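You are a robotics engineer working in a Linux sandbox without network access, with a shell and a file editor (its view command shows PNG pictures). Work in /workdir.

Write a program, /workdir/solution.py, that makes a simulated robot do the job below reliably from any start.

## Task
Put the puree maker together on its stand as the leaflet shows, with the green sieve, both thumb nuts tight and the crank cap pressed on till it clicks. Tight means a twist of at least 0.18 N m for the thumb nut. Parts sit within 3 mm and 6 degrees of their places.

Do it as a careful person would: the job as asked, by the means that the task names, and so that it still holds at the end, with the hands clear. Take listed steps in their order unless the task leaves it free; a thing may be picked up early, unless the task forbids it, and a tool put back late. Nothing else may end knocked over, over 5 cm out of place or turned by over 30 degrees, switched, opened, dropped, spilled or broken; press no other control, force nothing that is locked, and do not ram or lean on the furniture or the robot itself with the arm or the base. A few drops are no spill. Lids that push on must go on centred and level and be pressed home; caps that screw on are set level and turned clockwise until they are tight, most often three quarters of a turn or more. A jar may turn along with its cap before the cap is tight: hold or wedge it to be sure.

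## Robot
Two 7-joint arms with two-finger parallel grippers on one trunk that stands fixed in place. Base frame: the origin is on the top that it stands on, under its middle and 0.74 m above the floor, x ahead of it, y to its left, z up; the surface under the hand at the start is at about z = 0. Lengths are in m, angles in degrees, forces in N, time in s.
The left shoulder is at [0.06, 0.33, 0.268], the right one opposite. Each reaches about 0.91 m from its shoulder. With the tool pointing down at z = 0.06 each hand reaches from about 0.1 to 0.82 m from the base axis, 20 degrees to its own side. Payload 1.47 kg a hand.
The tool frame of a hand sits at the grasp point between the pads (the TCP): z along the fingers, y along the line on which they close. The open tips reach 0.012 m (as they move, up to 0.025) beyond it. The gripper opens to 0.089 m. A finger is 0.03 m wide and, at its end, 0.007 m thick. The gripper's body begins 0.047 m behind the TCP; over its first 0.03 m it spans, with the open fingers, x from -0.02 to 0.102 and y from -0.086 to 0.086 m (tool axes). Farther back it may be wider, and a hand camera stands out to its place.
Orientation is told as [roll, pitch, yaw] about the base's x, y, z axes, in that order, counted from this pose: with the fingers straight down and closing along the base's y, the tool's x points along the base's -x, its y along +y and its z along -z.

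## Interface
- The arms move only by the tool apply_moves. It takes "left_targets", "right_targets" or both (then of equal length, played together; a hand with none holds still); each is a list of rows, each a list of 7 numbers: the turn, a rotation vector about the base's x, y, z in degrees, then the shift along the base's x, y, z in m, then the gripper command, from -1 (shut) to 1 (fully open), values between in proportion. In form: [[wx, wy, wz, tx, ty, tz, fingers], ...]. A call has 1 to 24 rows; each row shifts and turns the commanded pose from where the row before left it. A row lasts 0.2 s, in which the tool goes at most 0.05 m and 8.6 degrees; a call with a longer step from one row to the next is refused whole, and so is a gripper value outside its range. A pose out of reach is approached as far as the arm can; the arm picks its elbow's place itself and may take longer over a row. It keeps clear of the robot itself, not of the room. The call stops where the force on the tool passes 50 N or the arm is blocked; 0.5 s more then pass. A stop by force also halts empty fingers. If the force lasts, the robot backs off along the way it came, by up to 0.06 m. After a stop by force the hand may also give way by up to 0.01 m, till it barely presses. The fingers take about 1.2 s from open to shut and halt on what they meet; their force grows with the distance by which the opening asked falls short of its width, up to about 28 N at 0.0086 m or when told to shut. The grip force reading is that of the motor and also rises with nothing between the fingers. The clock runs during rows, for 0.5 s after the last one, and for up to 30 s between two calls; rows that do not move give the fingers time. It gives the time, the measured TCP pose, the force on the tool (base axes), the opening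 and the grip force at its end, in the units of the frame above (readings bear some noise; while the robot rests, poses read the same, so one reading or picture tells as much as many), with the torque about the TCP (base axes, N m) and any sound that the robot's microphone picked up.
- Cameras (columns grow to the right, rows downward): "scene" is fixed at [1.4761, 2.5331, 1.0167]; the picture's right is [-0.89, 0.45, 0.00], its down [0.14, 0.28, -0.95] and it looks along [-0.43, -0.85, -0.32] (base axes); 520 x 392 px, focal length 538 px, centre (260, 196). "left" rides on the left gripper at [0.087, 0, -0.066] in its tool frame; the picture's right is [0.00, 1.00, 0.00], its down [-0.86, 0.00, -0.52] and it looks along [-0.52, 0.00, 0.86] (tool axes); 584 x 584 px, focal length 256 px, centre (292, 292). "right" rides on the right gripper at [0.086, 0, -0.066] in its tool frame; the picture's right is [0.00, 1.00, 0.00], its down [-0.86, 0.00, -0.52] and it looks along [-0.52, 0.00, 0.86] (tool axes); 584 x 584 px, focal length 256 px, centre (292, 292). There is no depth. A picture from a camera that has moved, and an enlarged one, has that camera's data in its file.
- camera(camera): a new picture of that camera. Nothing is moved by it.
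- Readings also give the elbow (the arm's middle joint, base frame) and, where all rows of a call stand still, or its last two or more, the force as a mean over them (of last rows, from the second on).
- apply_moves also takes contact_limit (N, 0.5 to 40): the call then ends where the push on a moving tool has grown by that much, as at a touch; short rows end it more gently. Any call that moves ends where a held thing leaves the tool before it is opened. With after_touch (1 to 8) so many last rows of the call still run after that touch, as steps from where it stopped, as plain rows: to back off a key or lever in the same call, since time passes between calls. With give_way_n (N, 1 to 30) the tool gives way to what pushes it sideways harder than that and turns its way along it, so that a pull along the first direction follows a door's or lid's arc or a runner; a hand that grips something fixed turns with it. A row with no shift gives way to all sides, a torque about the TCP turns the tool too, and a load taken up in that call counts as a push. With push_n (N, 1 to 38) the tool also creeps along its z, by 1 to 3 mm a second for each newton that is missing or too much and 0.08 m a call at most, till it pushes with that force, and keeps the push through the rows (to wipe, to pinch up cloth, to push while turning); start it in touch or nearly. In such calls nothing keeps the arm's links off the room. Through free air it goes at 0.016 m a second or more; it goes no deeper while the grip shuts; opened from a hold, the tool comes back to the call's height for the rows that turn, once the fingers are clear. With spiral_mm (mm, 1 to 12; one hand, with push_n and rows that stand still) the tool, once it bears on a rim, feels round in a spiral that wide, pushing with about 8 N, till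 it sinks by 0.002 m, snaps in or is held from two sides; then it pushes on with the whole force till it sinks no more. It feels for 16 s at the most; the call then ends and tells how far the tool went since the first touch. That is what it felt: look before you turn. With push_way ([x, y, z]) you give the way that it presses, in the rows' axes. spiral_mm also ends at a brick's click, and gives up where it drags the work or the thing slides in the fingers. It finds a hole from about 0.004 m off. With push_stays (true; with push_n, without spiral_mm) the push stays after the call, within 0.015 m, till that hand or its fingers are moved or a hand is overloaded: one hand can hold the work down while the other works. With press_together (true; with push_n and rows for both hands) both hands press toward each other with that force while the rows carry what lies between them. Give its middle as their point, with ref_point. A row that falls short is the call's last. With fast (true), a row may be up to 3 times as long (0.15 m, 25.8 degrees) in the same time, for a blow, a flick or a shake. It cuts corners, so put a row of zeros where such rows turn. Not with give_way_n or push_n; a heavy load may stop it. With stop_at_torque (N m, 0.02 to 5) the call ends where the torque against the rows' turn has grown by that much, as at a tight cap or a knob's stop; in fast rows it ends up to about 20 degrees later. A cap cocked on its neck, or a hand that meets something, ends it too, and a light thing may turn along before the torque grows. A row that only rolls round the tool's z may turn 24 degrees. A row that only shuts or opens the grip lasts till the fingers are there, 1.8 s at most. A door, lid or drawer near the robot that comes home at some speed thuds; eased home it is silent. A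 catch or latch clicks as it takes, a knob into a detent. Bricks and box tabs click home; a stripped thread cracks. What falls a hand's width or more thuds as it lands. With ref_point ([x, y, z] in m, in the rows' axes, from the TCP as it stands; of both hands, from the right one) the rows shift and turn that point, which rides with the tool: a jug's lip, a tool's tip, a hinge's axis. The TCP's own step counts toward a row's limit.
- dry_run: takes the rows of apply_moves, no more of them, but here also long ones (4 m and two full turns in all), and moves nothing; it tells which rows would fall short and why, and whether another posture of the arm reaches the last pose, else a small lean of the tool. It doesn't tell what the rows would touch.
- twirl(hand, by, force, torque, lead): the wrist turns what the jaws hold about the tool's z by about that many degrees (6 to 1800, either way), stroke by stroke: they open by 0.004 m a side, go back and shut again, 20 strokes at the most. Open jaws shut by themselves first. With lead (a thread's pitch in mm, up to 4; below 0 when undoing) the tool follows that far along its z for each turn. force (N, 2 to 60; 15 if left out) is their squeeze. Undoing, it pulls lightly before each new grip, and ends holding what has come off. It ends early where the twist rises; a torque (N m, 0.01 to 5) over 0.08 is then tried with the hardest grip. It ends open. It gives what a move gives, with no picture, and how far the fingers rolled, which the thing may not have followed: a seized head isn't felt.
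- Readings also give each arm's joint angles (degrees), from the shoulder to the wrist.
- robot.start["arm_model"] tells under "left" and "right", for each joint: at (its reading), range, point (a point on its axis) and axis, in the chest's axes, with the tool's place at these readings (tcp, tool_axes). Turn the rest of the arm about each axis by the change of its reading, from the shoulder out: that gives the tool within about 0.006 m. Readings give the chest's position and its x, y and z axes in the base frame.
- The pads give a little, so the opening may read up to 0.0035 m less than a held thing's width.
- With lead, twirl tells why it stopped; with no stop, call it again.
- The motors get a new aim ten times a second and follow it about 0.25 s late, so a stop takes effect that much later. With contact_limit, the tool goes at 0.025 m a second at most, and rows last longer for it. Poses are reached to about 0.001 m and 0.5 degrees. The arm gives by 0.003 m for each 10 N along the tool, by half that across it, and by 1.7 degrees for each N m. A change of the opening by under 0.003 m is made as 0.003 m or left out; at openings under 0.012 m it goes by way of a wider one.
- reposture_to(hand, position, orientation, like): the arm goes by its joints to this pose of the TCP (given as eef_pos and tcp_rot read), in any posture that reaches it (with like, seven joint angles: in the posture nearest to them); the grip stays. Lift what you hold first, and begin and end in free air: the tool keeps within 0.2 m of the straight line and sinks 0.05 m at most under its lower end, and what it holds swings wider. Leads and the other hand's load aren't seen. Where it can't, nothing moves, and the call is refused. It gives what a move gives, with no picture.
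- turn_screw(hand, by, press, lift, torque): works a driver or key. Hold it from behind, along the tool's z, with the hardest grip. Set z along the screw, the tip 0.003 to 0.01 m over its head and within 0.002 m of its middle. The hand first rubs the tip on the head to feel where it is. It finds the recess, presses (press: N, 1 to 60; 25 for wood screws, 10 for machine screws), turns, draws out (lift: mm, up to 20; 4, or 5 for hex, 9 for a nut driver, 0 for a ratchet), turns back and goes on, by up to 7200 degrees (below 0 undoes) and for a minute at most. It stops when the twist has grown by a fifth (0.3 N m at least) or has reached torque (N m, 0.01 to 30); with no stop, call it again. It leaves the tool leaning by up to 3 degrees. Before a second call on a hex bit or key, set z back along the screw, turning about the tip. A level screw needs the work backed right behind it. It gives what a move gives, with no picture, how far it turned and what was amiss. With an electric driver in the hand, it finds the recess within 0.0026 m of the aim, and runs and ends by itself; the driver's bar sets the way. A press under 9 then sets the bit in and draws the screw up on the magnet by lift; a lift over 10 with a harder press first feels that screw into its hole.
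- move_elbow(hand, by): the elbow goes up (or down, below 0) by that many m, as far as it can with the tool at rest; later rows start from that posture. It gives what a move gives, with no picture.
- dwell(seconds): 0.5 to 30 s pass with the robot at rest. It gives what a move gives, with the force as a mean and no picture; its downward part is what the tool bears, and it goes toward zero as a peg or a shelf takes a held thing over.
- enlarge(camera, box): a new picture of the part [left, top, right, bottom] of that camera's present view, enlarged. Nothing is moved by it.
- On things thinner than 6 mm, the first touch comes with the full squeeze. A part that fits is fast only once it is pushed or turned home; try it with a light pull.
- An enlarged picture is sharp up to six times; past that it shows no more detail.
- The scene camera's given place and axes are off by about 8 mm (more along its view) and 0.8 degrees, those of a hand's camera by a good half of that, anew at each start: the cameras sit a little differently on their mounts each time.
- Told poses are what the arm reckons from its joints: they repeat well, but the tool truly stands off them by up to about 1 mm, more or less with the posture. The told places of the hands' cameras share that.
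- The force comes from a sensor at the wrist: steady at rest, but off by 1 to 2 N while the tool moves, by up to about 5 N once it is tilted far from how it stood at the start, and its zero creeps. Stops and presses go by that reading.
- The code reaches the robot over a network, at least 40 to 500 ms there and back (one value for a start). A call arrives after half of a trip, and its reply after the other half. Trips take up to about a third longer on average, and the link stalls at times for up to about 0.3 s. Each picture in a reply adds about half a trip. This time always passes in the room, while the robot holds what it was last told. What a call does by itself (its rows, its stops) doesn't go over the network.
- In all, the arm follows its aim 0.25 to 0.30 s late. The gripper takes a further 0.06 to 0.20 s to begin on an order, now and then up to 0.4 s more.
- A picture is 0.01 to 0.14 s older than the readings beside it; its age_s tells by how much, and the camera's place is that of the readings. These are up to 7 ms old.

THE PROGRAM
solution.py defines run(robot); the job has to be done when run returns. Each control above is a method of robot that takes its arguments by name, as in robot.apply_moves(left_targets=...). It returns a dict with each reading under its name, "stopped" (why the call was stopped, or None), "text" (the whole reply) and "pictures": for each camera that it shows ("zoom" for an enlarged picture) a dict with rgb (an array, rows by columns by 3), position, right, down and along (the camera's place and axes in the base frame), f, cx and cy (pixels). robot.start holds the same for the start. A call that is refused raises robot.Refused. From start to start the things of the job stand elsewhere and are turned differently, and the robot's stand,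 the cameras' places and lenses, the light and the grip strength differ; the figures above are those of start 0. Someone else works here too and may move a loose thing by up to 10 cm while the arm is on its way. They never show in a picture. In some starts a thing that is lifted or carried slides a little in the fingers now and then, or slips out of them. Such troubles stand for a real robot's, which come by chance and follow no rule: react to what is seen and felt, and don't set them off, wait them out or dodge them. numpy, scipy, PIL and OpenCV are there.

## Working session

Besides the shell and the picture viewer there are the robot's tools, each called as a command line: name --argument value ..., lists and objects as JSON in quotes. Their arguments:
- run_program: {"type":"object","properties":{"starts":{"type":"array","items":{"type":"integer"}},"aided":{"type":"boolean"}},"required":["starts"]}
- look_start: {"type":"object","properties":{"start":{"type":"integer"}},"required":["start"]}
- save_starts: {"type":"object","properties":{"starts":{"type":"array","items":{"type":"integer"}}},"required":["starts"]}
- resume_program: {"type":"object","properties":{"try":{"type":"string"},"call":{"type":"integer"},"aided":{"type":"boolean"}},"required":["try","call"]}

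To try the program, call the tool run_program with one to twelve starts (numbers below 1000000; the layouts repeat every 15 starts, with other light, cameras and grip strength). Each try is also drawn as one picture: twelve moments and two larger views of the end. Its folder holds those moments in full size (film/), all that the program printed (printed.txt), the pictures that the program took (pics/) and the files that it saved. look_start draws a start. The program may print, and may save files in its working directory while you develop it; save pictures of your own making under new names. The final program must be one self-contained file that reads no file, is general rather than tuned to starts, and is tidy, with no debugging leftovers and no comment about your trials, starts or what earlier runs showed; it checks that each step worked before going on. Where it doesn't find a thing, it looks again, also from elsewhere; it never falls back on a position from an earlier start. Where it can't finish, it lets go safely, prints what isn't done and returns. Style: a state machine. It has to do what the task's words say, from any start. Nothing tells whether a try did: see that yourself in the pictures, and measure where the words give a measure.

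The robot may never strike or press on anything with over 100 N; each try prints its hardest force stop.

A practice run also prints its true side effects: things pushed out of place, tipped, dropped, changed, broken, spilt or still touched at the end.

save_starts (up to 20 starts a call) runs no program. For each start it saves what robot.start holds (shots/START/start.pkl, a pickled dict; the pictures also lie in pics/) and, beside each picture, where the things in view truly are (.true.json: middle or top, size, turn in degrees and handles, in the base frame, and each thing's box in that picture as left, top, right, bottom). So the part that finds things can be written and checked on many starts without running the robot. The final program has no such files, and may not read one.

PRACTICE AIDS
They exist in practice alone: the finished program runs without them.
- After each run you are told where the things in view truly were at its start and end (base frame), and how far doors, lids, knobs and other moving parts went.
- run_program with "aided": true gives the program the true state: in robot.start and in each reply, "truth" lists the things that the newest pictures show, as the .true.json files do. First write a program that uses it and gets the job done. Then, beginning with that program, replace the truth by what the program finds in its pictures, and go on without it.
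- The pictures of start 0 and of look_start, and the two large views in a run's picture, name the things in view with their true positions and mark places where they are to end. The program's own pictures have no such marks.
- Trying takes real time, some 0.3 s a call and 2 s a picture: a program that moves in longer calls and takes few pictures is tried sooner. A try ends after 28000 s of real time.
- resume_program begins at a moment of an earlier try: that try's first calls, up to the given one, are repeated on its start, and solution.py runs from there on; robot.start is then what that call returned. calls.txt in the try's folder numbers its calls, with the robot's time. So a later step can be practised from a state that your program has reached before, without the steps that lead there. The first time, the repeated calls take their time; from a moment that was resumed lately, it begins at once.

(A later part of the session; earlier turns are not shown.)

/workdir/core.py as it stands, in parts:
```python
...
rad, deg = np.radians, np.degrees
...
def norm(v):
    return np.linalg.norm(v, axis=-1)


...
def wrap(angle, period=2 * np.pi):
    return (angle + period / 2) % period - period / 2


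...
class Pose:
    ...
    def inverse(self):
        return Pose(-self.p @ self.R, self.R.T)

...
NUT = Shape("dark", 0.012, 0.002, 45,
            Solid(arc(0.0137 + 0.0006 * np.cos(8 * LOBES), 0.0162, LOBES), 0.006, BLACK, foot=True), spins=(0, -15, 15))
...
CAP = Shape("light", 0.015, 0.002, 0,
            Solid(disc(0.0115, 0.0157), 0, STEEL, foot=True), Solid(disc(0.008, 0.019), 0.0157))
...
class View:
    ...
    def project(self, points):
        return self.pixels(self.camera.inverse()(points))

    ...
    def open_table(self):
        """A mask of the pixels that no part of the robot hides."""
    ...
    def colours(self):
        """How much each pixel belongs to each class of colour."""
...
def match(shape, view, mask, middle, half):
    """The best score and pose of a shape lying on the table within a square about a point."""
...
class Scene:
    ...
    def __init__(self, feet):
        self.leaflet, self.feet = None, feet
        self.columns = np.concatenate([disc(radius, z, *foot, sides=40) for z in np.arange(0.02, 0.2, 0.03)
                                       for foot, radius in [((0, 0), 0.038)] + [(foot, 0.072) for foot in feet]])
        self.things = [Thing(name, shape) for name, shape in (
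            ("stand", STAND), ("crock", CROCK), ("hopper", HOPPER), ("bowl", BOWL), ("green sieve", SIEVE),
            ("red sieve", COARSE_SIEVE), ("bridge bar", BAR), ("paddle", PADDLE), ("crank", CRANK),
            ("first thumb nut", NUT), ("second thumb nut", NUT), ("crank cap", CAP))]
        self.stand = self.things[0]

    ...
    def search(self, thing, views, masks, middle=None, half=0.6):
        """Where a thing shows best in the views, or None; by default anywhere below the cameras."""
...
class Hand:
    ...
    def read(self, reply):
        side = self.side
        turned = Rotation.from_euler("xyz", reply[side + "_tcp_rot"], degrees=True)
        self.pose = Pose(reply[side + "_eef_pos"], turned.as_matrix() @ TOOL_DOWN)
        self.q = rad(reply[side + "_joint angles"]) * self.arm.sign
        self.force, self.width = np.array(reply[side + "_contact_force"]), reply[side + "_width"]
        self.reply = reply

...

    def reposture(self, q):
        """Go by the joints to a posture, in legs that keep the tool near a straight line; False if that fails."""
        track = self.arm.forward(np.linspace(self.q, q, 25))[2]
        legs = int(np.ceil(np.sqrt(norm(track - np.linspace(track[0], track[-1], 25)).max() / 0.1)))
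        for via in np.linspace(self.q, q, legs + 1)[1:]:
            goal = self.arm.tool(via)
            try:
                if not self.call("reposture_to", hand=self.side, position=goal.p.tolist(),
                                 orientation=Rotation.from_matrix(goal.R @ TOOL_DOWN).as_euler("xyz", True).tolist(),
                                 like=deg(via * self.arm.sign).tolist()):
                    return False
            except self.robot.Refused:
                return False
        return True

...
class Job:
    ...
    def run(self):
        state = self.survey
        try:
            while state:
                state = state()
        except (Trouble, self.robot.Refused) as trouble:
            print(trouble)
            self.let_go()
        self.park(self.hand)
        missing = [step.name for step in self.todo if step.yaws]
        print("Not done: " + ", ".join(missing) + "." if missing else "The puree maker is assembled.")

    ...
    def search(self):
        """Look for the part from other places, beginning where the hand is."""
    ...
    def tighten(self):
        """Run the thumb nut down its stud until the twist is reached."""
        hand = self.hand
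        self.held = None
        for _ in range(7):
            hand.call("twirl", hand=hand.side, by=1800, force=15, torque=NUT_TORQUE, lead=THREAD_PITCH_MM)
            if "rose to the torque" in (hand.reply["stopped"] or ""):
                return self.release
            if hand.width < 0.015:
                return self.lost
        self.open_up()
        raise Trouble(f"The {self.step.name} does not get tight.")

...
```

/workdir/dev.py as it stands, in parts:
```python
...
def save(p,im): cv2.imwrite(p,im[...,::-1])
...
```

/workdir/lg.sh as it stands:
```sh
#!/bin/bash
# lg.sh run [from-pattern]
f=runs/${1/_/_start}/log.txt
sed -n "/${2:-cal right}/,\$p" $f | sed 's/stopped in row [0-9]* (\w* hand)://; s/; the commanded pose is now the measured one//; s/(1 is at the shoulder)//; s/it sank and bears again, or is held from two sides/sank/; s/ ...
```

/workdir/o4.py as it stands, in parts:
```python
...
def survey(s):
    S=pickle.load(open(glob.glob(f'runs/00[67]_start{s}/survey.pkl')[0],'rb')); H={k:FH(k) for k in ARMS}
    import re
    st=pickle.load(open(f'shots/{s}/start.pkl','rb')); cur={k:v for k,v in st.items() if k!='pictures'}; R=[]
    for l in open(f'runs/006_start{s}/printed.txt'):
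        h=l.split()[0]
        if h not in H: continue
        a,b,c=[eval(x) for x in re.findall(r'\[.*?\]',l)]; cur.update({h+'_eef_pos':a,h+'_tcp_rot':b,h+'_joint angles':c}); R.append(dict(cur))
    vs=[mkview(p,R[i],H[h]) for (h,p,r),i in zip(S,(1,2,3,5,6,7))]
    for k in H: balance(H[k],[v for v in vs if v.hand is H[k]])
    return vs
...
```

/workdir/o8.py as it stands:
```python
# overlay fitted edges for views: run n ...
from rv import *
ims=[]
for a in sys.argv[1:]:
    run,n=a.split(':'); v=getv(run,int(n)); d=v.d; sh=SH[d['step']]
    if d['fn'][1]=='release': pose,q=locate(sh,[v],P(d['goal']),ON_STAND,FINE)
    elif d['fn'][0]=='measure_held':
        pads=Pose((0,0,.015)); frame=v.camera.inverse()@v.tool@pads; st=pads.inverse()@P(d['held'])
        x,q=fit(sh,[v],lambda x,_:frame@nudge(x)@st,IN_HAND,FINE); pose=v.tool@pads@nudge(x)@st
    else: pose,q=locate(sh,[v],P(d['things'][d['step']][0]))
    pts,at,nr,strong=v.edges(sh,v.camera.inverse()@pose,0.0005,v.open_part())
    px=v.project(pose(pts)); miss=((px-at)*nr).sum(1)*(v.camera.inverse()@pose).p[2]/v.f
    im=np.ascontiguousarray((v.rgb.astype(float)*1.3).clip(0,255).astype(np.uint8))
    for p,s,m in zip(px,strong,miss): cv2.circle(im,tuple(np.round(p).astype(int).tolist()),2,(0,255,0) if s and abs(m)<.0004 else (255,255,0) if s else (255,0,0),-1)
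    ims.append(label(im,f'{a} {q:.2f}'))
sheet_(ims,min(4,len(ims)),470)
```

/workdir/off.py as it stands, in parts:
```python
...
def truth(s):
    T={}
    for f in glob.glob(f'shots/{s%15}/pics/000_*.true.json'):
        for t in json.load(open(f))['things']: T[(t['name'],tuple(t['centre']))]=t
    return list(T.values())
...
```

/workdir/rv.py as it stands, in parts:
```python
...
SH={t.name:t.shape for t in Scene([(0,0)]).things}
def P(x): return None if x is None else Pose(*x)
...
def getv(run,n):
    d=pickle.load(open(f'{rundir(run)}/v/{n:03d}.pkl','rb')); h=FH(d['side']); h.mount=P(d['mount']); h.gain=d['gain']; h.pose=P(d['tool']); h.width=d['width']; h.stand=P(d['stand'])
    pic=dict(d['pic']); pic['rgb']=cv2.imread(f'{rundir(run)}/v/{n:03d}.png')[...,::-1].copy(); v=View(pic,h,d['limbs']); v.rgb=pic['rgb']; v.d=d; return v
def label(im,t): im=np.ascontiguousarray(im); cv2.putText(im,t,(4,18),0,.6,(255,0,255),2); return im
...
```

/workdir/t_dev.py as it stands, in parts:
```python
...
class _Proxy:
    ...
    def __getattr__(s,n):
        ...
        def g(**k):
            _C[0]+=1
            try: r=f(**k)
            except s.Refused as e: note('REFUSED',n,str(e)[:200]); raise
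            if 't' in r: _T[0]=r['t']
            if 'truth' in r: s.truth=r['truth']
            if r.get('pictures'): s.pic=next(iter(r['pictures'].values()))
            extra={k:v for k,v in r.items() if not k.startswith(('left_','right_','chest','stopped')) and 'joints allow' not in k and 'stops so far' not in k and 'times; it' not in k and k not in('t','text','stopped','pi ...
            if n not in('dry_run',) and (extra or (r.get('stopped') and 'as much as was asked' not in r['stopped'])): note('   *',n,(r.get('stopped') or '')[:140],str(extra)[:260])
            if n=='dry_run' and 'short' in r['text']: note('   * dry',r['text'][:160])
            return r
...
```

```bash
cd /workdir; cat > sm.py <<'E'
# summary of runs: python3 sm.py 011 [starts]
import sys,glob,re,numpy as np
for f in sorted(glob.glob(f'runs/{sys.argv[1]}*/log.txt'),key=lambda f:int(re.search(r'start(\d+)',f)[1])):
    if sys.argv[2:] and re.search(r'start(\d+)',f)[1] not in sys.argv[2:]: continue
    out=[];step=''
    def add(tag,t):
        key=re.sub(r'[-\d.]+','',t)
        if out and out[-1][2]==key and out[-1][0].split('@')[0]==tag.split('@')[0]: out[-1][3]+=1
        else: out.append([tag,t,key,1])
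    for l in open(f):
        m=re.match(r'(\d+)s c(\d+) v(\d+) +(.*)',l)
        if not m: continue
        t=m[4]; v=m[3]; w=t.split()
        if re.match(r'[A-Z ]+ (left|right) cost',t): step=re.match(r'[A-Z ]+',t)[0].strip().replace(' THUMB NUT','').replace('CRANK CAP','CAP').split()[-1][:6].lower(); 
        num=lambda: [float(x) for x in re.findall(r'-?\d+\.?\d*',t)]
        tag=f'{step}@{v}'
        if 'MOVED' in t and 'MOVED' in t[10:]: add(tag,t[t.index('MOVED'):].replace('MOVED ','mv ').replace(' thumb nut','').strip(')'))
        elif w[0]=='hover' and (num()[-1]<.55 or max(map(abs,num()[:2]))>4): add(tag,t)
        elif w[0]=='down' and (num()[-1]<.45 or max(map(abs,num()[:2]))>2.5): add(tag,t)
        elif w[0]=='held' and (num()[1]<.4 or max(map(abs,num()[2:5]))>3 or max(map(abs,num()[5:7]))>3 and 'nut' not in step and step not in('first','second')): add(tag,'held '+' '.join(f'{x:g}' for x in num()[1:8]))
        elif w[0]=='check' and (num()[-1]<.4 or max(map(abs,num()[:3]))>2.6): add(tag,'check '+' '.join(f'{x:g}' for x in num()[:3]+num()[-1:]))
        elif w[0]=='SPIRAL': add(tag,'sp' if abs(num()[2])<2 else f'sp {num()[2]:.0f}mm')
        elif w[0]=='carried' and (w[1]!='True' or w[2]=='None'): add(tag,t[:18])
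        elif w[0] in('blocked','shun','missed','LOST','put','search','REFUSED','reposture','NB') or w[0]=='missing' and not t.startswith('missing ()'): add(tag,t[:70])
        elif w[0]=='*' and w[1]=='dry': pass
        elif w[0]=='*' and not any(k in t for k in('it sank and','rose to the torque',"twirl  {'fingers","'snap'",'stops so far')): add(tag,t[2:110])
        elif w[0]=='cal' and num()[-1]<.75: add(tag,t)
    s='; '.join(f"{a} {b}"+(f' x{n}' if n>1 else '') for a,b,_,n in out)
    print('==',f.split('/')[1].replace('_start','_'),'OK' if 'is assembled' in open(f.replace('log.txt','printed.txt')).read() else 'FAIL',s[:1300])
E
python3 sm.py 012
```

```text
== 012_20 FAIL @3 reposture left 2 0.27 x2; sieve@32 reposture left 2 0.31; paddle@33 mv first; first@52 mv crank; second@59 mv crank; crank@73 hover [-0.81 -0.17] 3.9 0.15; crank@73 shun pick; crank@73 reposture left 2 0.30; crank@75 hover [-0.28 -2.1] -2.0 0.21; crank@76 search None x7; crank@82 reposture left 2 0.29; crank@83 search None x10
== 012_21 OK @3 reposture left 2 0.28; first@54 apply_moves stopped in row 10 (right hand): the held thing left the tool; the commanded pose is now the meas; first@54 carried False 0.18; first@54 LOST [0.18 -0.0581 0.20] 0.00; first@55 search [0.17 -0.05 -0.00]; second@66 sp
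== 012_22 FAIL @3 reposture left 2 0.27; first@15 shun pick x2; first@22 reposture left 3 0.19; bowl@23 shun pick; bowl@23 reposture left 3 0.19; bowl@27 held 0.71 -4.4 -0.29 0.2 0.95 -0.22 -1.9; hopper@31 blocked [-0.91 -0.09 -29.4] [0.37 -0.35 -0.01] [0.80 0.00 2.3] x2; hopper@35 hover [0.07 0.16] 0.12 0.53; hopper@36 down [0.27 -0.09] 0.02 0.35; hopper@38 hover [0.23 -0.36] -0.01 0.54; hopper@39 down [-0.78 0.82] 0.31 0.36; hopper@41 sp -10mm; hopper@42 reposture left 2 0.31; sieve@43 mv crank; paddle@50 mv crank; paddle@54 carried False 0.14; paddle@54 put back; paddle@58 shun pick; bar@68 carried False 0.19; bar@68 put back; bar@76 sp; first@82 sp; second@88 sp; crank@91 blocked [-2.7 0.27 -36.7] [-0.06 -0.08 0.36] [-0.50 0.80 1.2]; crank@92 mv crank; crank@97 sp; cap@100 hover [0.00 0.00] 0.00 0.00; cap@100 shun pick; cap@102 hover [0.00 0.00] 0.00 0.00; cap@103 search [0.75 -0.30 0.00]; cap@104 mv crank cap; cap@106 hover [-2.1 2.6] -0.0000 0.00; cap@106 shun pick; cap@108 hover [-1.4 1.8] -0.0000 0.00; cap@109 search None x12; cap@121 search [-0.04 -0.34 -0.0000]; cap@121 REFUSED reposture_to it found no way there; nothing moved; cap@122 shun pick x4; cap@125 REFUSED reposture_to it found no way there; nothing moved x2; cap@125 shun pick x3; cap@127 REFUSED reposture_to it found no way 
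== 012_24 OK @3 reposture left 2 0.27 x3; crank@20 reposture left 2 0.32; bowl@21 mv crank cap; hopper@28 mv crank x2; hopper@32 down [-3.4 1.5] -0.41 0.12; hopper@34 hover [-1.6 -1.7] -0.72 0.0900; hopper@34 shun pick; hopper@35 mv crock, mv hopper, mv crank cap; hopper@35 reposture left 1 0.32; hopper@36 mv crank cap; hopper@42 reposture left 2 0.29; paddle@49 mv crock, mv crank; paddle@50 mv crank; paddle@56 reposture left 2 0.30; first@74 reposture left 2 0.29; second@79 sp; second@80 reposture left 2 0.32; crank@85 sp; crank@86 reposture left 2 0.28; cap@88 hover [0.00 0.00] 0.00 0.00; cap@88 shun pick; cap@90 hover [0.00 0.00] 0.00 0.00; cap@91 search None x5; cap@96 search [0.12 -0.20 -0.0000]; cap@97 shun pick x2; cap@102 held 0.65 1 0.8 -2.5 -0.17 -4.6 0.07; cap@110 reposture left 2 0.28
== 012_25 FAIL @3 reposture left 2 0.27 x2; hopper@21 mv crank; bar@40 mv crank x2; bar@46 sp; first@48 mv crank; first@50 hover [1.3 -0.31] -25.2 0.54; first@59 sp; first@60 reposture left 2 0.29; second@65 sp; crank@68 hover [0.34 1.5] 1.1 0.23; crank@68 shun pick; crank@70 hover [-0.62 -2.7] 1.0 0.19; crank@71 search None x3; crank@74 search [0.65 0.44 0.00]; crank@76 hover [0.09 2.2] -2.8 0.15; crank@76 shun pick; crank@78 hover [-2.0 0.54] 5.4 0.08; crank@79 search None x15; crank@94 search [0.39 0.05 -0.0000]; crank@96 hover [-0.14 -1.5] 2.0 0.18; crank@96 shun pick; crank@98 hover [-0.44 -1.8] 2.3 0.13; crank@99 search None x13; crank@111 reposture left 2 0.27; crank@112 search None x4
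== 012_26 OK @3 reposture left 2 0.27 x3; second@19 held 0.35 0 0 0 0 0 0; hopper@30 apply_moves stopped in row 5 (left hand): the held thing left the tool; the commanded pose is now the measur; hopper@30 carried False 0.17; hopper@30 LOST [0.51 0.32 0.21] 0.00; hopper@31 search [0.57 0.26 0.00]; hopper@34 down [-2.6 0.36] -0.84 0.62; hopper@36 held 0.65 0.11 -0.15 6.8 0.09 1.2 -2.4; paddle@49 check -1.2 0.48 0.18 0.39; paddle@49 reposture left 2 0.29; paddle@49 reposture right 3 0.24; bar@54 sp; bar@55 reposture right 3 0.32; first@60 apply_moves  {'the left tool went since the first touch': [0.0121, -0.0044, -0.0086]}; first@60 sp 10mm; first@61 apply_moves  {'the left tool went since the first touch': [0.0075, -0.0029, -0.0049]}; first@61 sp 13mm; first@62 sp; first@63 reposture left 2 0.29; cap@80 apply_moves  {'the right tool went since the first touch': [-0.0001, 0.0008, -0.0001]} x10
== 012_27 FAIL @3 reposture left 2 0.27; hopper@26 reposture left 3 0.18; sieve@31 held 0.82 -3.7 -0.7 1.2 2.1 -16.1 0.51; sieve@31 sp; sieve@32 check 0.3 0.18 -1.3 0 x3; sieve@35 search None; sieve@35 reposture left 1 0.31; sieve@36 search None x12; sieve@47 reposture left 2 0.29; sieve@48 search None x4
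== 012_28 OK @3 reposture left 2 0.27 x3; bowl@19 sp; hopper@25 apply_moves  {'the left tool went since the first touch': [-0.001, 0.0025, -0.0054]}; hopper@25 sp -5mm; bar@44 reposture left 2 0.27; second@55 sp; crank@62 reposture left 2 0.29
== 012_29 FAIL @3 reposture left 2 0.27 x2; hopper@21 mv crank; paddle@34 mv crank x2; paddle@41 check 0.36 -0.24 -0.42 0.38; first@48 mv crock; first@51 down [0.02 0.24] 0.12 0.44; first@55 mv crank; first@59 apply_moves stopped in row 11 (left hand): the held thing left the tool; the commanded pose is now the measu; first@59 carried False 0.18; first@59 LOST [0.42 0.31 0.21] 0.00; first@60 search [0.44 0.30 -0.00]; first@62 hover [-2.2 -2.0] 8.1 0.54; first@63 down [-0.14 -1.8] -9.6 0.44; first@65 sp; first@65 twirl the grip shut on nothing {'fingers rolled': 110.0, 'strokes': 2}; first@65 LOST [0.37 0.25 0.16] 0.0077; first@65 apply_moves stopped in row 3 (left hand): the held thing left the tool; the commanded pose is now the measur; first@66 search None; first@67 search [0.40 -0.05 -0.00]; first@68 mv crock; first@71 down [-1.4 0.85] 0.78 0.38; first@71 missed 0.00; first@73 blocked [0.76 -0.77 -8.5] [0.01 -0.09 0.06] [0.80 0.40 -0.40]; first@76 down [1.3 -1.6] 11.6 0.35; first@76 reposture left 2 0.31; first@79 down [-0.86 0.03] 11.4 0.33; first@80 mv crank; first@82 hover [-3.7 5.2] -4.3 0.60; first@83 down [1.0 -0.05] -10.8 0.33; first@83 reposture left 2 0.07; first@84 mv first; first@87 down [2.1 -1.4] -27.6 0.37; first@87 apply_moves stopped in row 1 (right hand): the held thing left
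== 012_33 OK @3 reposture left 2 0.28 x2; sieve@32 reposture left 2 0.29; paddle@38 check -1.4 -0.13 -0.37 0.34; paddle@38 reposture right 2 0.23; paddle@38 REFUSED reposture_to it found no way there; nothing moved; paddle@38 reposture right 3 0.21; bar@43 sp; bar@44 reposture left 2 0.32; second@62 reposture left 2 0.25; crank@68 reposture left 2 0.32; cap@74 reposture left 2 0.27
```

```bash
cd /workdir; python3 o8.py 012_20:73 012_25:68 012_25:96 012_24:32 012_22:100 012_22:106 012_24:88 012_24:34
```

```text
(no output)
```

View /workdir/tmp/a.png

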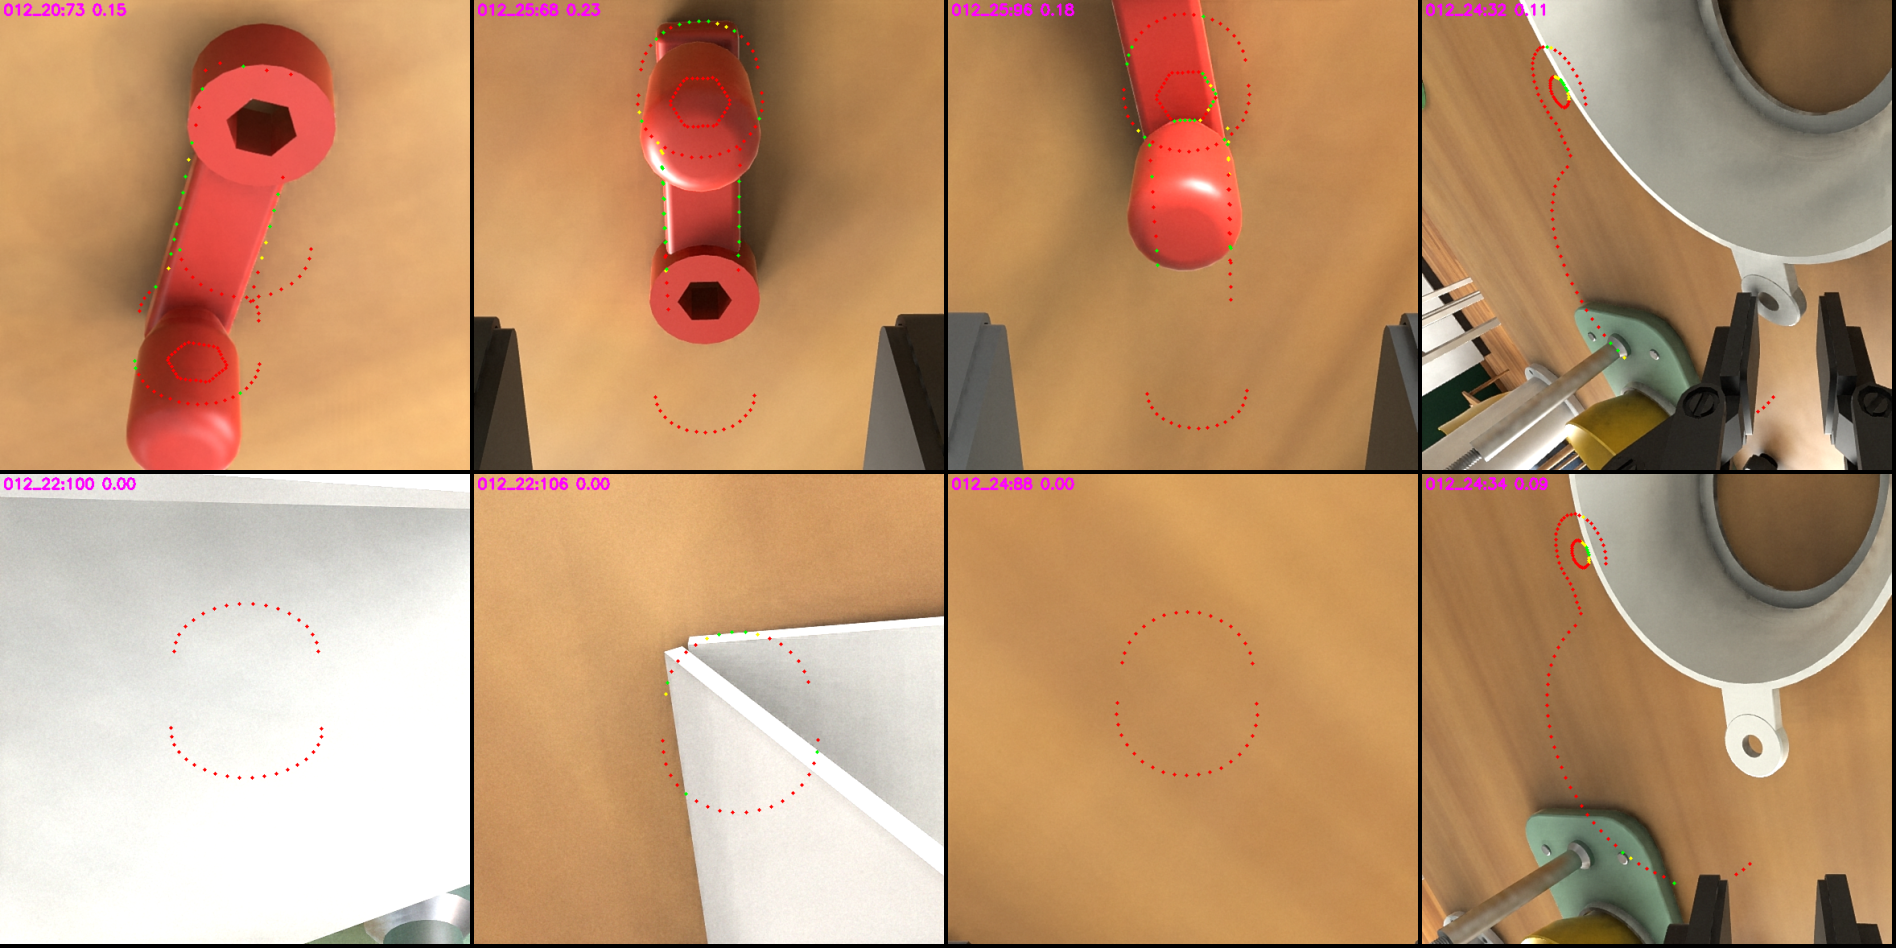

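```bash
cd /workdir; cat > o12.py <<'E'
from rv import *
# per view: score of shape near truth + crops
run,name,x,y=sys.argv[1],sys.argv[2],float(sys.argv[3]),float(sys.argv[4]); sh=SH[name]; ims=[]
last=getv(run,int(sys.argv[-1]))
for n in map(int,sys.argv[5:]):
    v=getv(run,n)
    if n<7:
        for m in range(7,16):
            w=getv(run,m+1)
            if w.hand.side==v.hand.side and norm(w.hand.mount.p)>0: v.hand.mount,v.hand.gain=w.hand.mount,w.hand.gain; break
    s,p=match(sh,v,v.open_table(),np.array([x,y,0]),.015); u=v.project(np.array([x,y,.01]))
    print(n,round(float(s),2),p.p,u.round())
    if 0<u[0]<584 and 0<u[1]<584:
        c=cv2.getRectSubPix(v.rgb,(60,60),tuple(u.tolist())); k=cv2.getRectSubPix(np.dstack([v.colours['wood'],v.colours[sh.colour],v.colours['dark']]).astype(np.float32)*255*v.open_table()[...,None],(60,60),tuple(u.tolist())).astype(np.uint8)
        ims.append(np.vstack([label(cv2.resize(c,(240,240),interpolation=0),str(n)),cv2.resize(k,(240,240),interpolation=0)]))
save('tmp/a.png',np.hstack(ims))
E
python3 o12.py 012_22 "crank cap" .426 -.229 1 2 3 4 5 6 103 109; cp tmp/a.png tmp/b.png; ./lg.sh 012_27 HOPPER | head -16; python3 rv.py 012_27 -25 -26 -31 -32
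```

```text
1 0.0 [0. 0. 0.] [569. 591.]
2 0.65 [ 0.4285 -0.2345  0.    ] [565. 304.]
3 0.78 [ 0.4265 -0.2285  0.    ] [326. 140.]
4 0.0 [0. 0. 0.] [120. 407.]
5 0.77 [ 0.4325 -0.2265  0.    ] [229. 284.]
6 0.76 [ 0.4325 -0.2285  0.    ] [393. 304.]
103 0.0 [0. 0. 0.] [290. 258.]
109 0.0 [0. 0. 0.] [448. 182.]
122s c72 v21 HOPPER right cost 0.59  0 [7 19 28 127 16 56 130] [21 8 15 125 -6 76 85] ()
125s c76 v22   hover [-0.18 0.75] -0.54 0.92
131s c79 v23   down [-0.01 -0.03] 0.05 0.82
134s c82 v24   held 0.0048 0.79 [0.43 -0.20 0.23] [0.13 0.42 -1.7] 4
139s c84 v24   carried True 0.17 [-33 -2 33 -3 -1 7 2]
139s c85 v25   held 0.0048 0.72 [-0.39 0.09 -0.08] [-0.11 -0.76 0.44] 4
143s c87 v25   touch [0.90 0.05 -1.1] [1.9 -0.50 3.0]
146s c90 v26   check [1.5 0.47 0.30] [0.16 0.00 -0.02] 0.76
155s c94 v26   reposture left 3 0.18
164s c99 v27 GREEN SIEVE left cost 3.8  0 [-29 29 -56 132 40 38 50] [-64 27 -1 102 1 51 55] ()
168s c103 v28   hover [0.12 -0.09] -0.0000 1.00
173s c106 v29   down [0.01 -0.14] -0.0000 1.00
176s c109 v30   held 0.0128 1.00 [-0.33 -0.25 0.25] [-0.11 0.02 -0.00] 2
182s c111 v30   carried True 0.18 [52 22 -68 -4 48 19 -29]
182s c112 v31   held 0.0128 0.82 [-3.7 -0.70 1.2] [2.1 -16.1 0.51] 22
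186s c114 v31   touch [-0.66 -1.1 12.0] [-0.50 -0.10 1.00]
```

View /workdir/tmp/b.png

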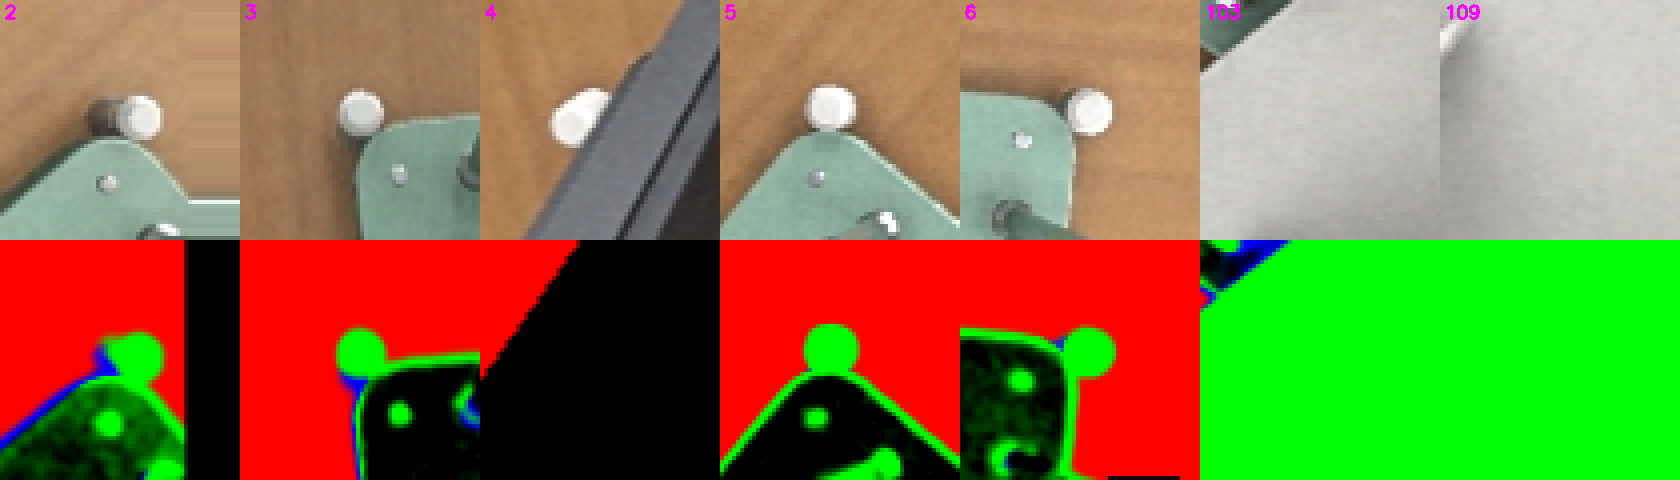

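View /workdir/tmp/a.png

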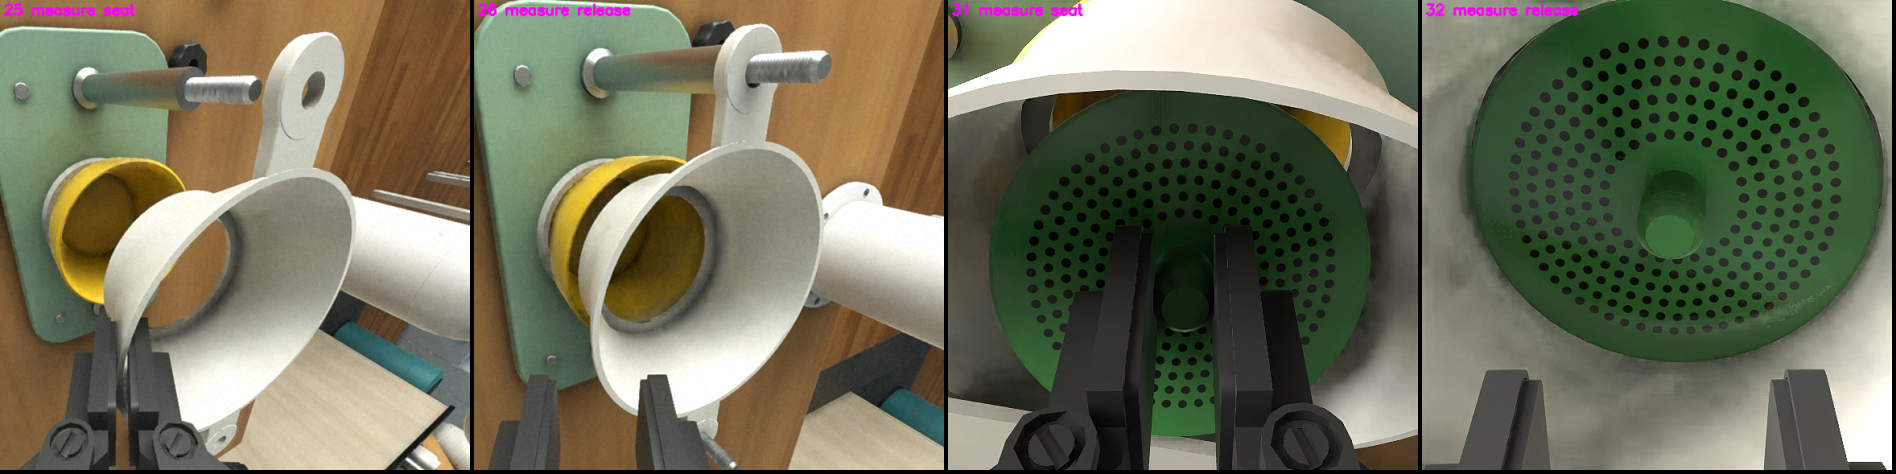

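```bash
cd /workdir; ./lg.sh 012_29 "FIRST" | sed -n '9,26p' | cut -c1-170; python3 rv.py 012_29 -62 -63 -64 -65 -70 -71 -73 -83
```

```text
264s c198 v55 FIRST THUMB NUT left cost 0.24  0 [8 7 0 147 0 25 -105] [-11 -25 -3 154 -2 51 -110] (MOVED crank)
269s c201 v56 FIRST THUMB NUT left cost 0.24  0 [3 7 4 147 -1 25 75] [-11 -25 -3 154 -2 51 70] ()
272s c205 v57   hover [-0.33 -0.43] -1.4 0.81
277s c208 v58   down [-0.27 0.08] -0.51 0.91
280s c211 v59   held 0.0267 1.00 [-0.37 0.08 0.29] [-0.02 0.15 -0.28] 4
283s c213 v59    * apply_moves  the held thing left the tool {'heard': 'thud'}
283s c213 v59   carried False 0.18 [17 5 -5 -13 -2 8 4]
283s c213 v59   LOST [0.42 0.31 0.21] 0.00
284s c216 v60   search [0.44 0.30 -0.00]
288s c219 v61 FIRST THUMB NUT left cost 0.28  0 [3 7 -8 148 2 25 95] [-16 -25 3 154 1 51 90] ()
290s c223 v62   hover [-2.2 -2.0] 8.1 0.54
296s c226 v63   down [-0.14 -1.8] -9.6 0.44
298s c229 v64   held 0.0288 0.68 [0.47 0.07 0.75] [0.01 0.79 0.12] 64
304s c231 v64   carried True 0.18 [1 -3 -2 -3 0 6 0]
304s c232 v65   held 0.0288 0.63 [-0.20 0.07 0.28] [-0.06 0.16 0.02] 64
307s c234 v65   touch [-0.02 -0.43 8.7] [-0.20 -0.10 0.50]
320s c235 v65    * apply_moves  sank {'the left': [-0.0001, 0.0054, -0.0067]}
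321s c236 v65   SPIRAL [0.88 5.0 1.6] [-0.10 0.50 0.90]
```

View /workdir/tmp/a.png

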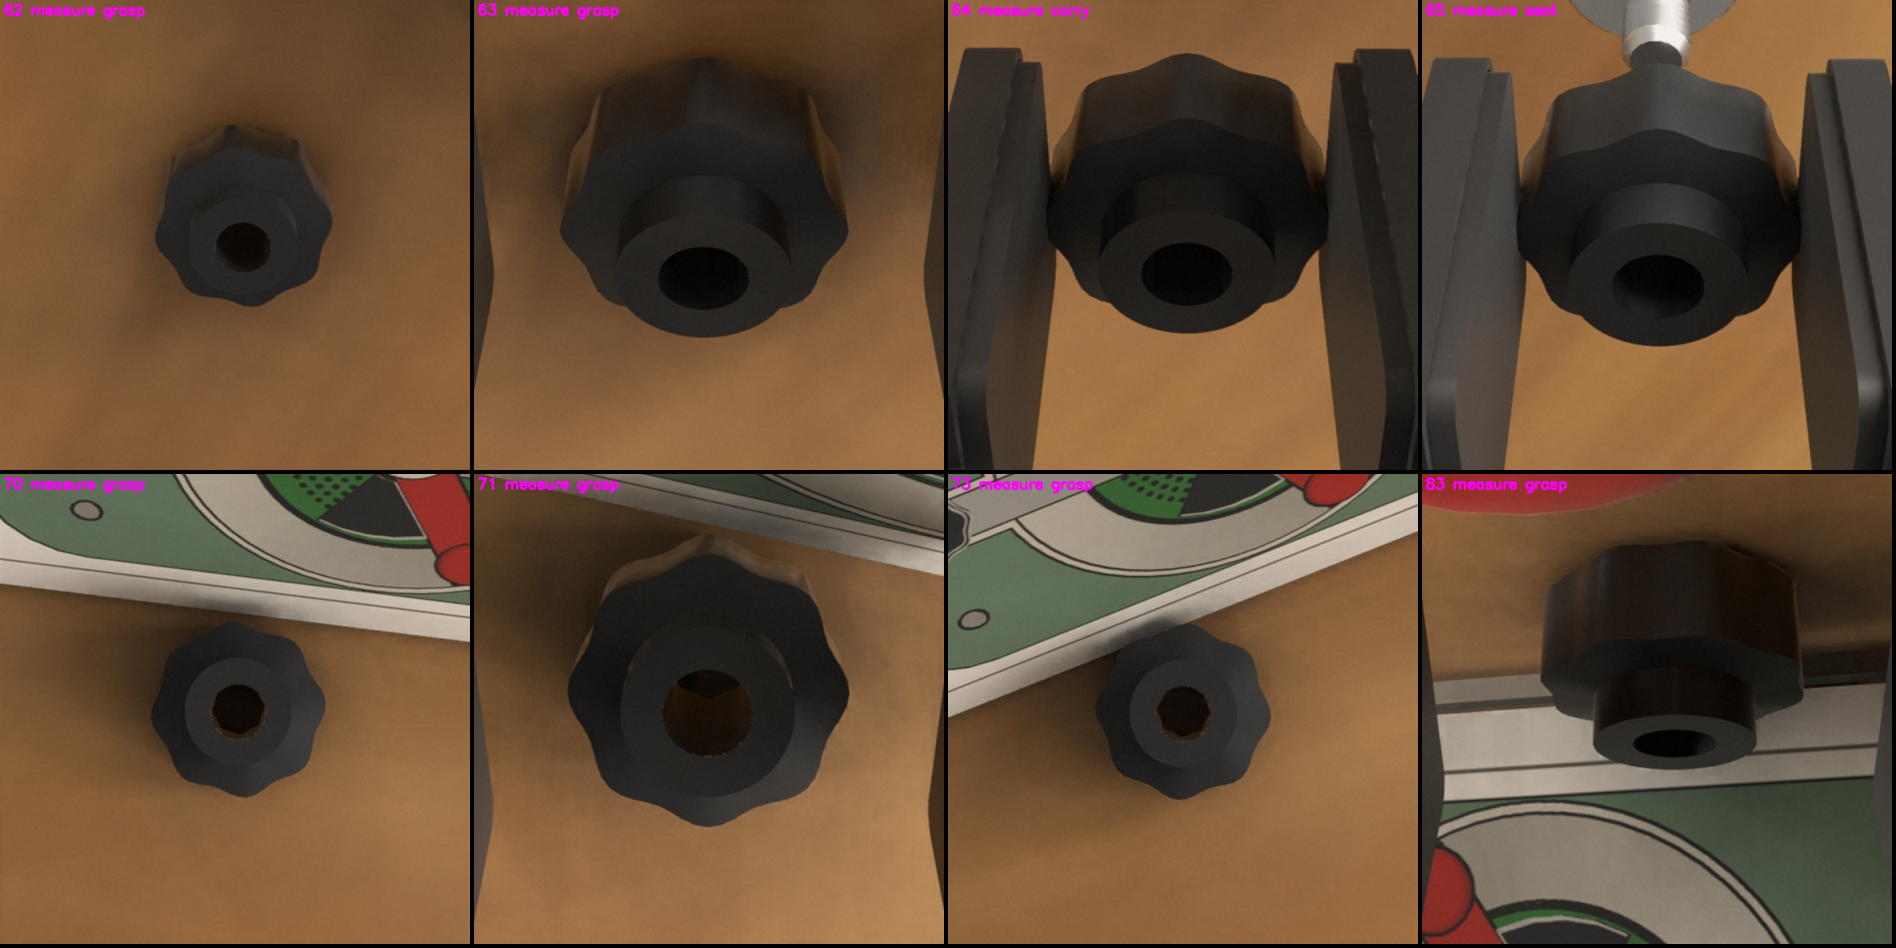

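```bash
cd /workdir; grep -E " v(30|31|54|68|91) " runs/012_start22/log.txt | cut -c1-190; echo; grep -E " v(59|60|61|62|79|80|81|8[6-9]|9[0-9]) " runs/012_start26/log.txt | grep -v held | cut -c1-150 | sed 's/apply_moves//; s/tool went since the first touch//' | awk 'NR<16 || NR>36'; python3 rv.py 012_22 31 91; cp tmp/a.png tmp/b.png;  python3 rv.py 012_26 60 61 80 81; python3 -c "
import cv2,numpy as np
a,b=cv2.imread('tmp/a.png'),cv2.imread('tmp/b.png'); b=cv2.resize(b,(940,470)); cv2.imwrite('tmp/a.png',cv2.resize(np.hstack([b,a[:470,:1880]]),None,fx=.7,fy=.7,interpolation=3))"
```

```text
195s c117 v30 HOPPER right cost 0.92  0 [34 6 2 142 37 49 -50] [21 8 16 125 -6 76 -95] ()
198s c121 v31   hover [0.32 0.27] -0.06 0.94
201s c122 v31   blocked [-0.91 -0.09 -29.4] [0.37 -0.35 -0.01] [0.80 0.00 2.3]
344s c229 v54   held 0.0119 0.60 [0.59 0.53 -0.16] [0.09 -0.51 0.69] 22
352s c232 v54   carried False 0.14 [-15 -6 15 -2 8 5 -7]
352s c232 v54   put back
416s c288 v68   held 0.0159 0.85 [-0.51 0.58 -0.06] [-0.05 -0.27 0.17] 2
424s c291 v68   carried False 0.19 [-21 -7 20 -7 13 13 -11]
424s c291 v68   put back
880s c393 v91   hover [0.12 1.1] -0.82 0.98
883s c394 v91   blocked [-2.7 0.27 -36.7] [-0.06 -0.08 0.36] [-0.50 0.80 1.2]

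364s c238 v59   carried True 0.18 [-5 -3 4 -3 3 6 -3]
367s c241 v60   touch [5.1 -2.0 18.5] [1.00 -0.20 2.9]
380s c242 v60    *   {'the left ': [0.0121, -0.0044, -0.0086]}
381s c243 v60   SPIRAL [17.9 -6.9 10.0] [0.80 -1.00 2.2]
385s c247 v61   touch [2.6 -0.43 18.6] [1.6 0.30 1.00]
400s c248 v61    *   {'the left ': [0.0075, -0.0029, -0.0049]}
401s c249 v61   SPIRAL [11.0 -4.5 12.7] [-0.30 -1.3 1.00]
405s c253 v62   touch [0.69 -0.39 13.9] [-0.50 -0.30 0.30]
409s c255 v62   SPIRAL [0.49 0.41 0.24] [-0.10 -0.20 0.80]
473s c256 v62    * twirl  {'fingers rolled': 1020.0, 'strokes': 7}
473s c256 v62   twirl [-0.39 1.4 6.1] 175.6 0.0440 [-0.50 0.10 0.20]
536s c257 v62    * twirl  {'fingers rolled': 890.0, 'strokes': 6}
536s c257 v62   twirl [-0.39 0.96 3.5] 175.4 0.0440 [-0.50 0.10 -0.10]
573s c258 v62    * twirl the twist at the wrist rose to the torque asked for {'fingers rolled': 272.0, 'strokes': 4}
573s c258 v62   twirl [-0.19 1.1 3.1] 79.1 0.0432 [-0.60 -0.10 -0.20]
1058s c398 v91   check [-0.80 0.59 0.38] [0.01 0.03 0.0000] 0.63
1068s c403 v91 end
```

View /workdir/tmp/a.png

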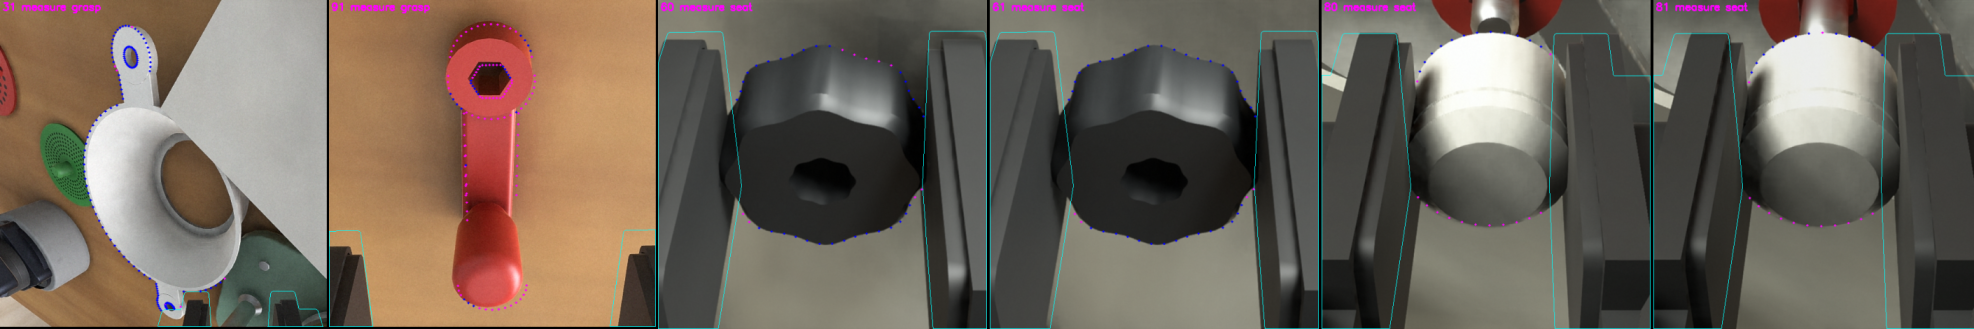

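```bash
cd /workdir; cat > o13.py <<'E'
from rv import *
for r in sorted(glob.glob('runs/01[12]_*')):
    run=r[5:].replace('_start','_'); s=int(run.split('_')[1]); d=getv(run,15).d; L=P(d['leaflet'])
    t=[t for t in truth(s) if t['name']=='leaflet'][0]
    print(run,(L.inverse()(np.array(t['centre']))*1e3).round()[:2],round(deg(wrap(rad(t['yaw'])-L.yaw))),re.findall(r'leaflet ([\d.]+)',open(r+'/log.txt').read()),end=' | ')
print(t)
E
sed -i '1i import re' o13.py; python3 o13.py; grep -E " v(5[6-9]|60|79|80|81|90|91) " runs/012_start26/log.txt | cut -c1-150 | sed 's/apply_moves//; s/tool went since the first touch//' | grep -v -E "hover|down"; grep -E "^(232|291|122|394)\b" runs/012_start22/calls.txt | cut -c1-300; ls runs/012_start22
```

```text
011_15 [100.   1.] -90 ['5.4'] | 011_16 [99. -1.] -90 ['5.7'] | 011_17 [96. -2.] -92 ['4.3'] | 011_18 [94.  1.] -89 ['5.0'] | 011_19 [98. -1.] -91 ['5.5'] | 345s c225 v56 FIRST THUMB NUT left cost 0.44  0 [-72 24 -2 121 2 35 85] [-17 -25 3 154 2 51 90] ()
356s c235 v59   held 0.0288 1.00 [-0.10 -0.50 0.49] [0.02 0.54 0.41] 4
364s c238 v59   carried True 0.18 [-5 -3 4 -3 3 6 -3]
364s c239 v60   held 0.0288 0.86 [-0.09 -0.00 0.06] [0.02 -0.19 -0.03] 4
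367s c241 v60   touch [5.1 -2.0 18.5] [1.00 -0.20 2.9]
380s c242 v60    *   {'the left ': [0.0121, -0.0044, -0.0086]}
381s c243 v60   SPIRAL [17.9 -6.9 10.0] [0.80 -1.00 2.2]
818s c328 v79   held 0.0228 0.88 [0.27 1.9 0.12] [-0.10 0.00 0.03] 2
824s c330 v79   carried True 0.19 [10 -1 -12 -2 5 4 -3]
824s c331 v80   held 0.0228 0.50 [-0.20 -0.01 0.01] [0.01 -0.25 0.00] 22
827s c333 v80   touch [-0.61 -0.25 -3.1] [0.80 0.30 0.20]
844s c334 v80    *   {'the right ': [-0.0001, 0.0008, -0.0001]}
844s c334 v80   press [-0.51 1.4 1.7] [-1.7 -3.9 8.5]
846s c337 v81   held 0.0228 0.50 [0.02 0.00 -0.03] [0.04 -0.00 -0.00] 22
849s c339 v81   touch [-0.54 -0.03 -2.7] [0.20 0.50 0.00]
866s c340 v81    *   {'the right ': [-0.0003, -0.0003, -0.0001]}
866s c340 v81   press [-0.74 0.87 1.9] [-0.60 -0.80 8.5]
1046s c391 v90   held 0.0228 0.50 [0.03 -0.00 -0.04] [0.05 -0.00 -0.00] 22
1049s c393 v90   touch [-0.28 0.06 -3.5] [-0.10 0.30 0.60]
1054s c394 v90    *  stopped in row 4 (right hand): it sank and bears again, or is held from two sides; the commanded pose is now the measu
1054s c394 v90   press [-0.68 1.4 -4.1] [0.00 -1.1 1.6]
1058s c398 v91   check [-0.80 0.59 0.38] [0.01 0.03 0.0000] 0.63
1068s c403 v91 end
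122 201.4 s apply_moves
232 352.4 s apply_moves
291 424.0 s apply_moves
394 883.0 s apply_moves
calls.txt
film
film.png
log.txt
pics
printed.txt
solution.py
vTraceback (most recent call last):
  File "/workdir/o13.py", line 5, in <module>
    t=[t for t in truth(s) if t['name']=='leaflet'][0]
      ~~~~~~~~~~~~~~~~~~~~~~~~~~~~~~~~~~~~~~~~~~~~~^^^
IndexError: list index out of range
```

```bash
cd /workdir; sed -i "s/t=\[t for t in truth(s) if t\['name'\]=='leaflet'\]\[0\]/t=[t for n in range(1,15) for t in getv(run,n).d['truth'] if t['name']=='leaflet'][0]/" o13.py; python3 o13.py; python3 rv.py 012_26 -56 -63 -1 -2
```

```text
011_15 [100.   1.] -90 ['5.4'] | 011_16 [99. -1.] -90 ['5.7'] | 011_17 [96. -2.] -92 ['4.3'] | 011_18 [94.  1.] -89 ['5.0'] | 011_19 [98. -1.] -91 ['5.5'] | 011_23 [102.  -0.] -90 ['4.9'] | 012_20 [94. -2.] -91 ['4.9'] | 012_21 [102.  -2.] -88 ['5.2'] | 012_22 [94.  1.] -90 ['4.8'] | 012_24 [99. -7.] -90 ['5.0'] | 012_25 [93.  1.] -90 ['4.7'] | 012_26 [100.  -3.] -90 ['4.9'] | 012_27 [94. -2.] -88 ['5.2'] | 012_28 [96.  5.] -90 ['5.0'] | 012_29 [95.  4.] -90 ['5.5'] | 012_33 [100.  -4.] -89 ['5.0'] | {'name': 'leaflet', 'centre': [0.589, 0.151, 0.133], 'size': [0.42, 0.193, 0.265], 'yaw': -94.0, 'tilt': 0, 'foot_top_z': [0.0, 0.265]}
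```

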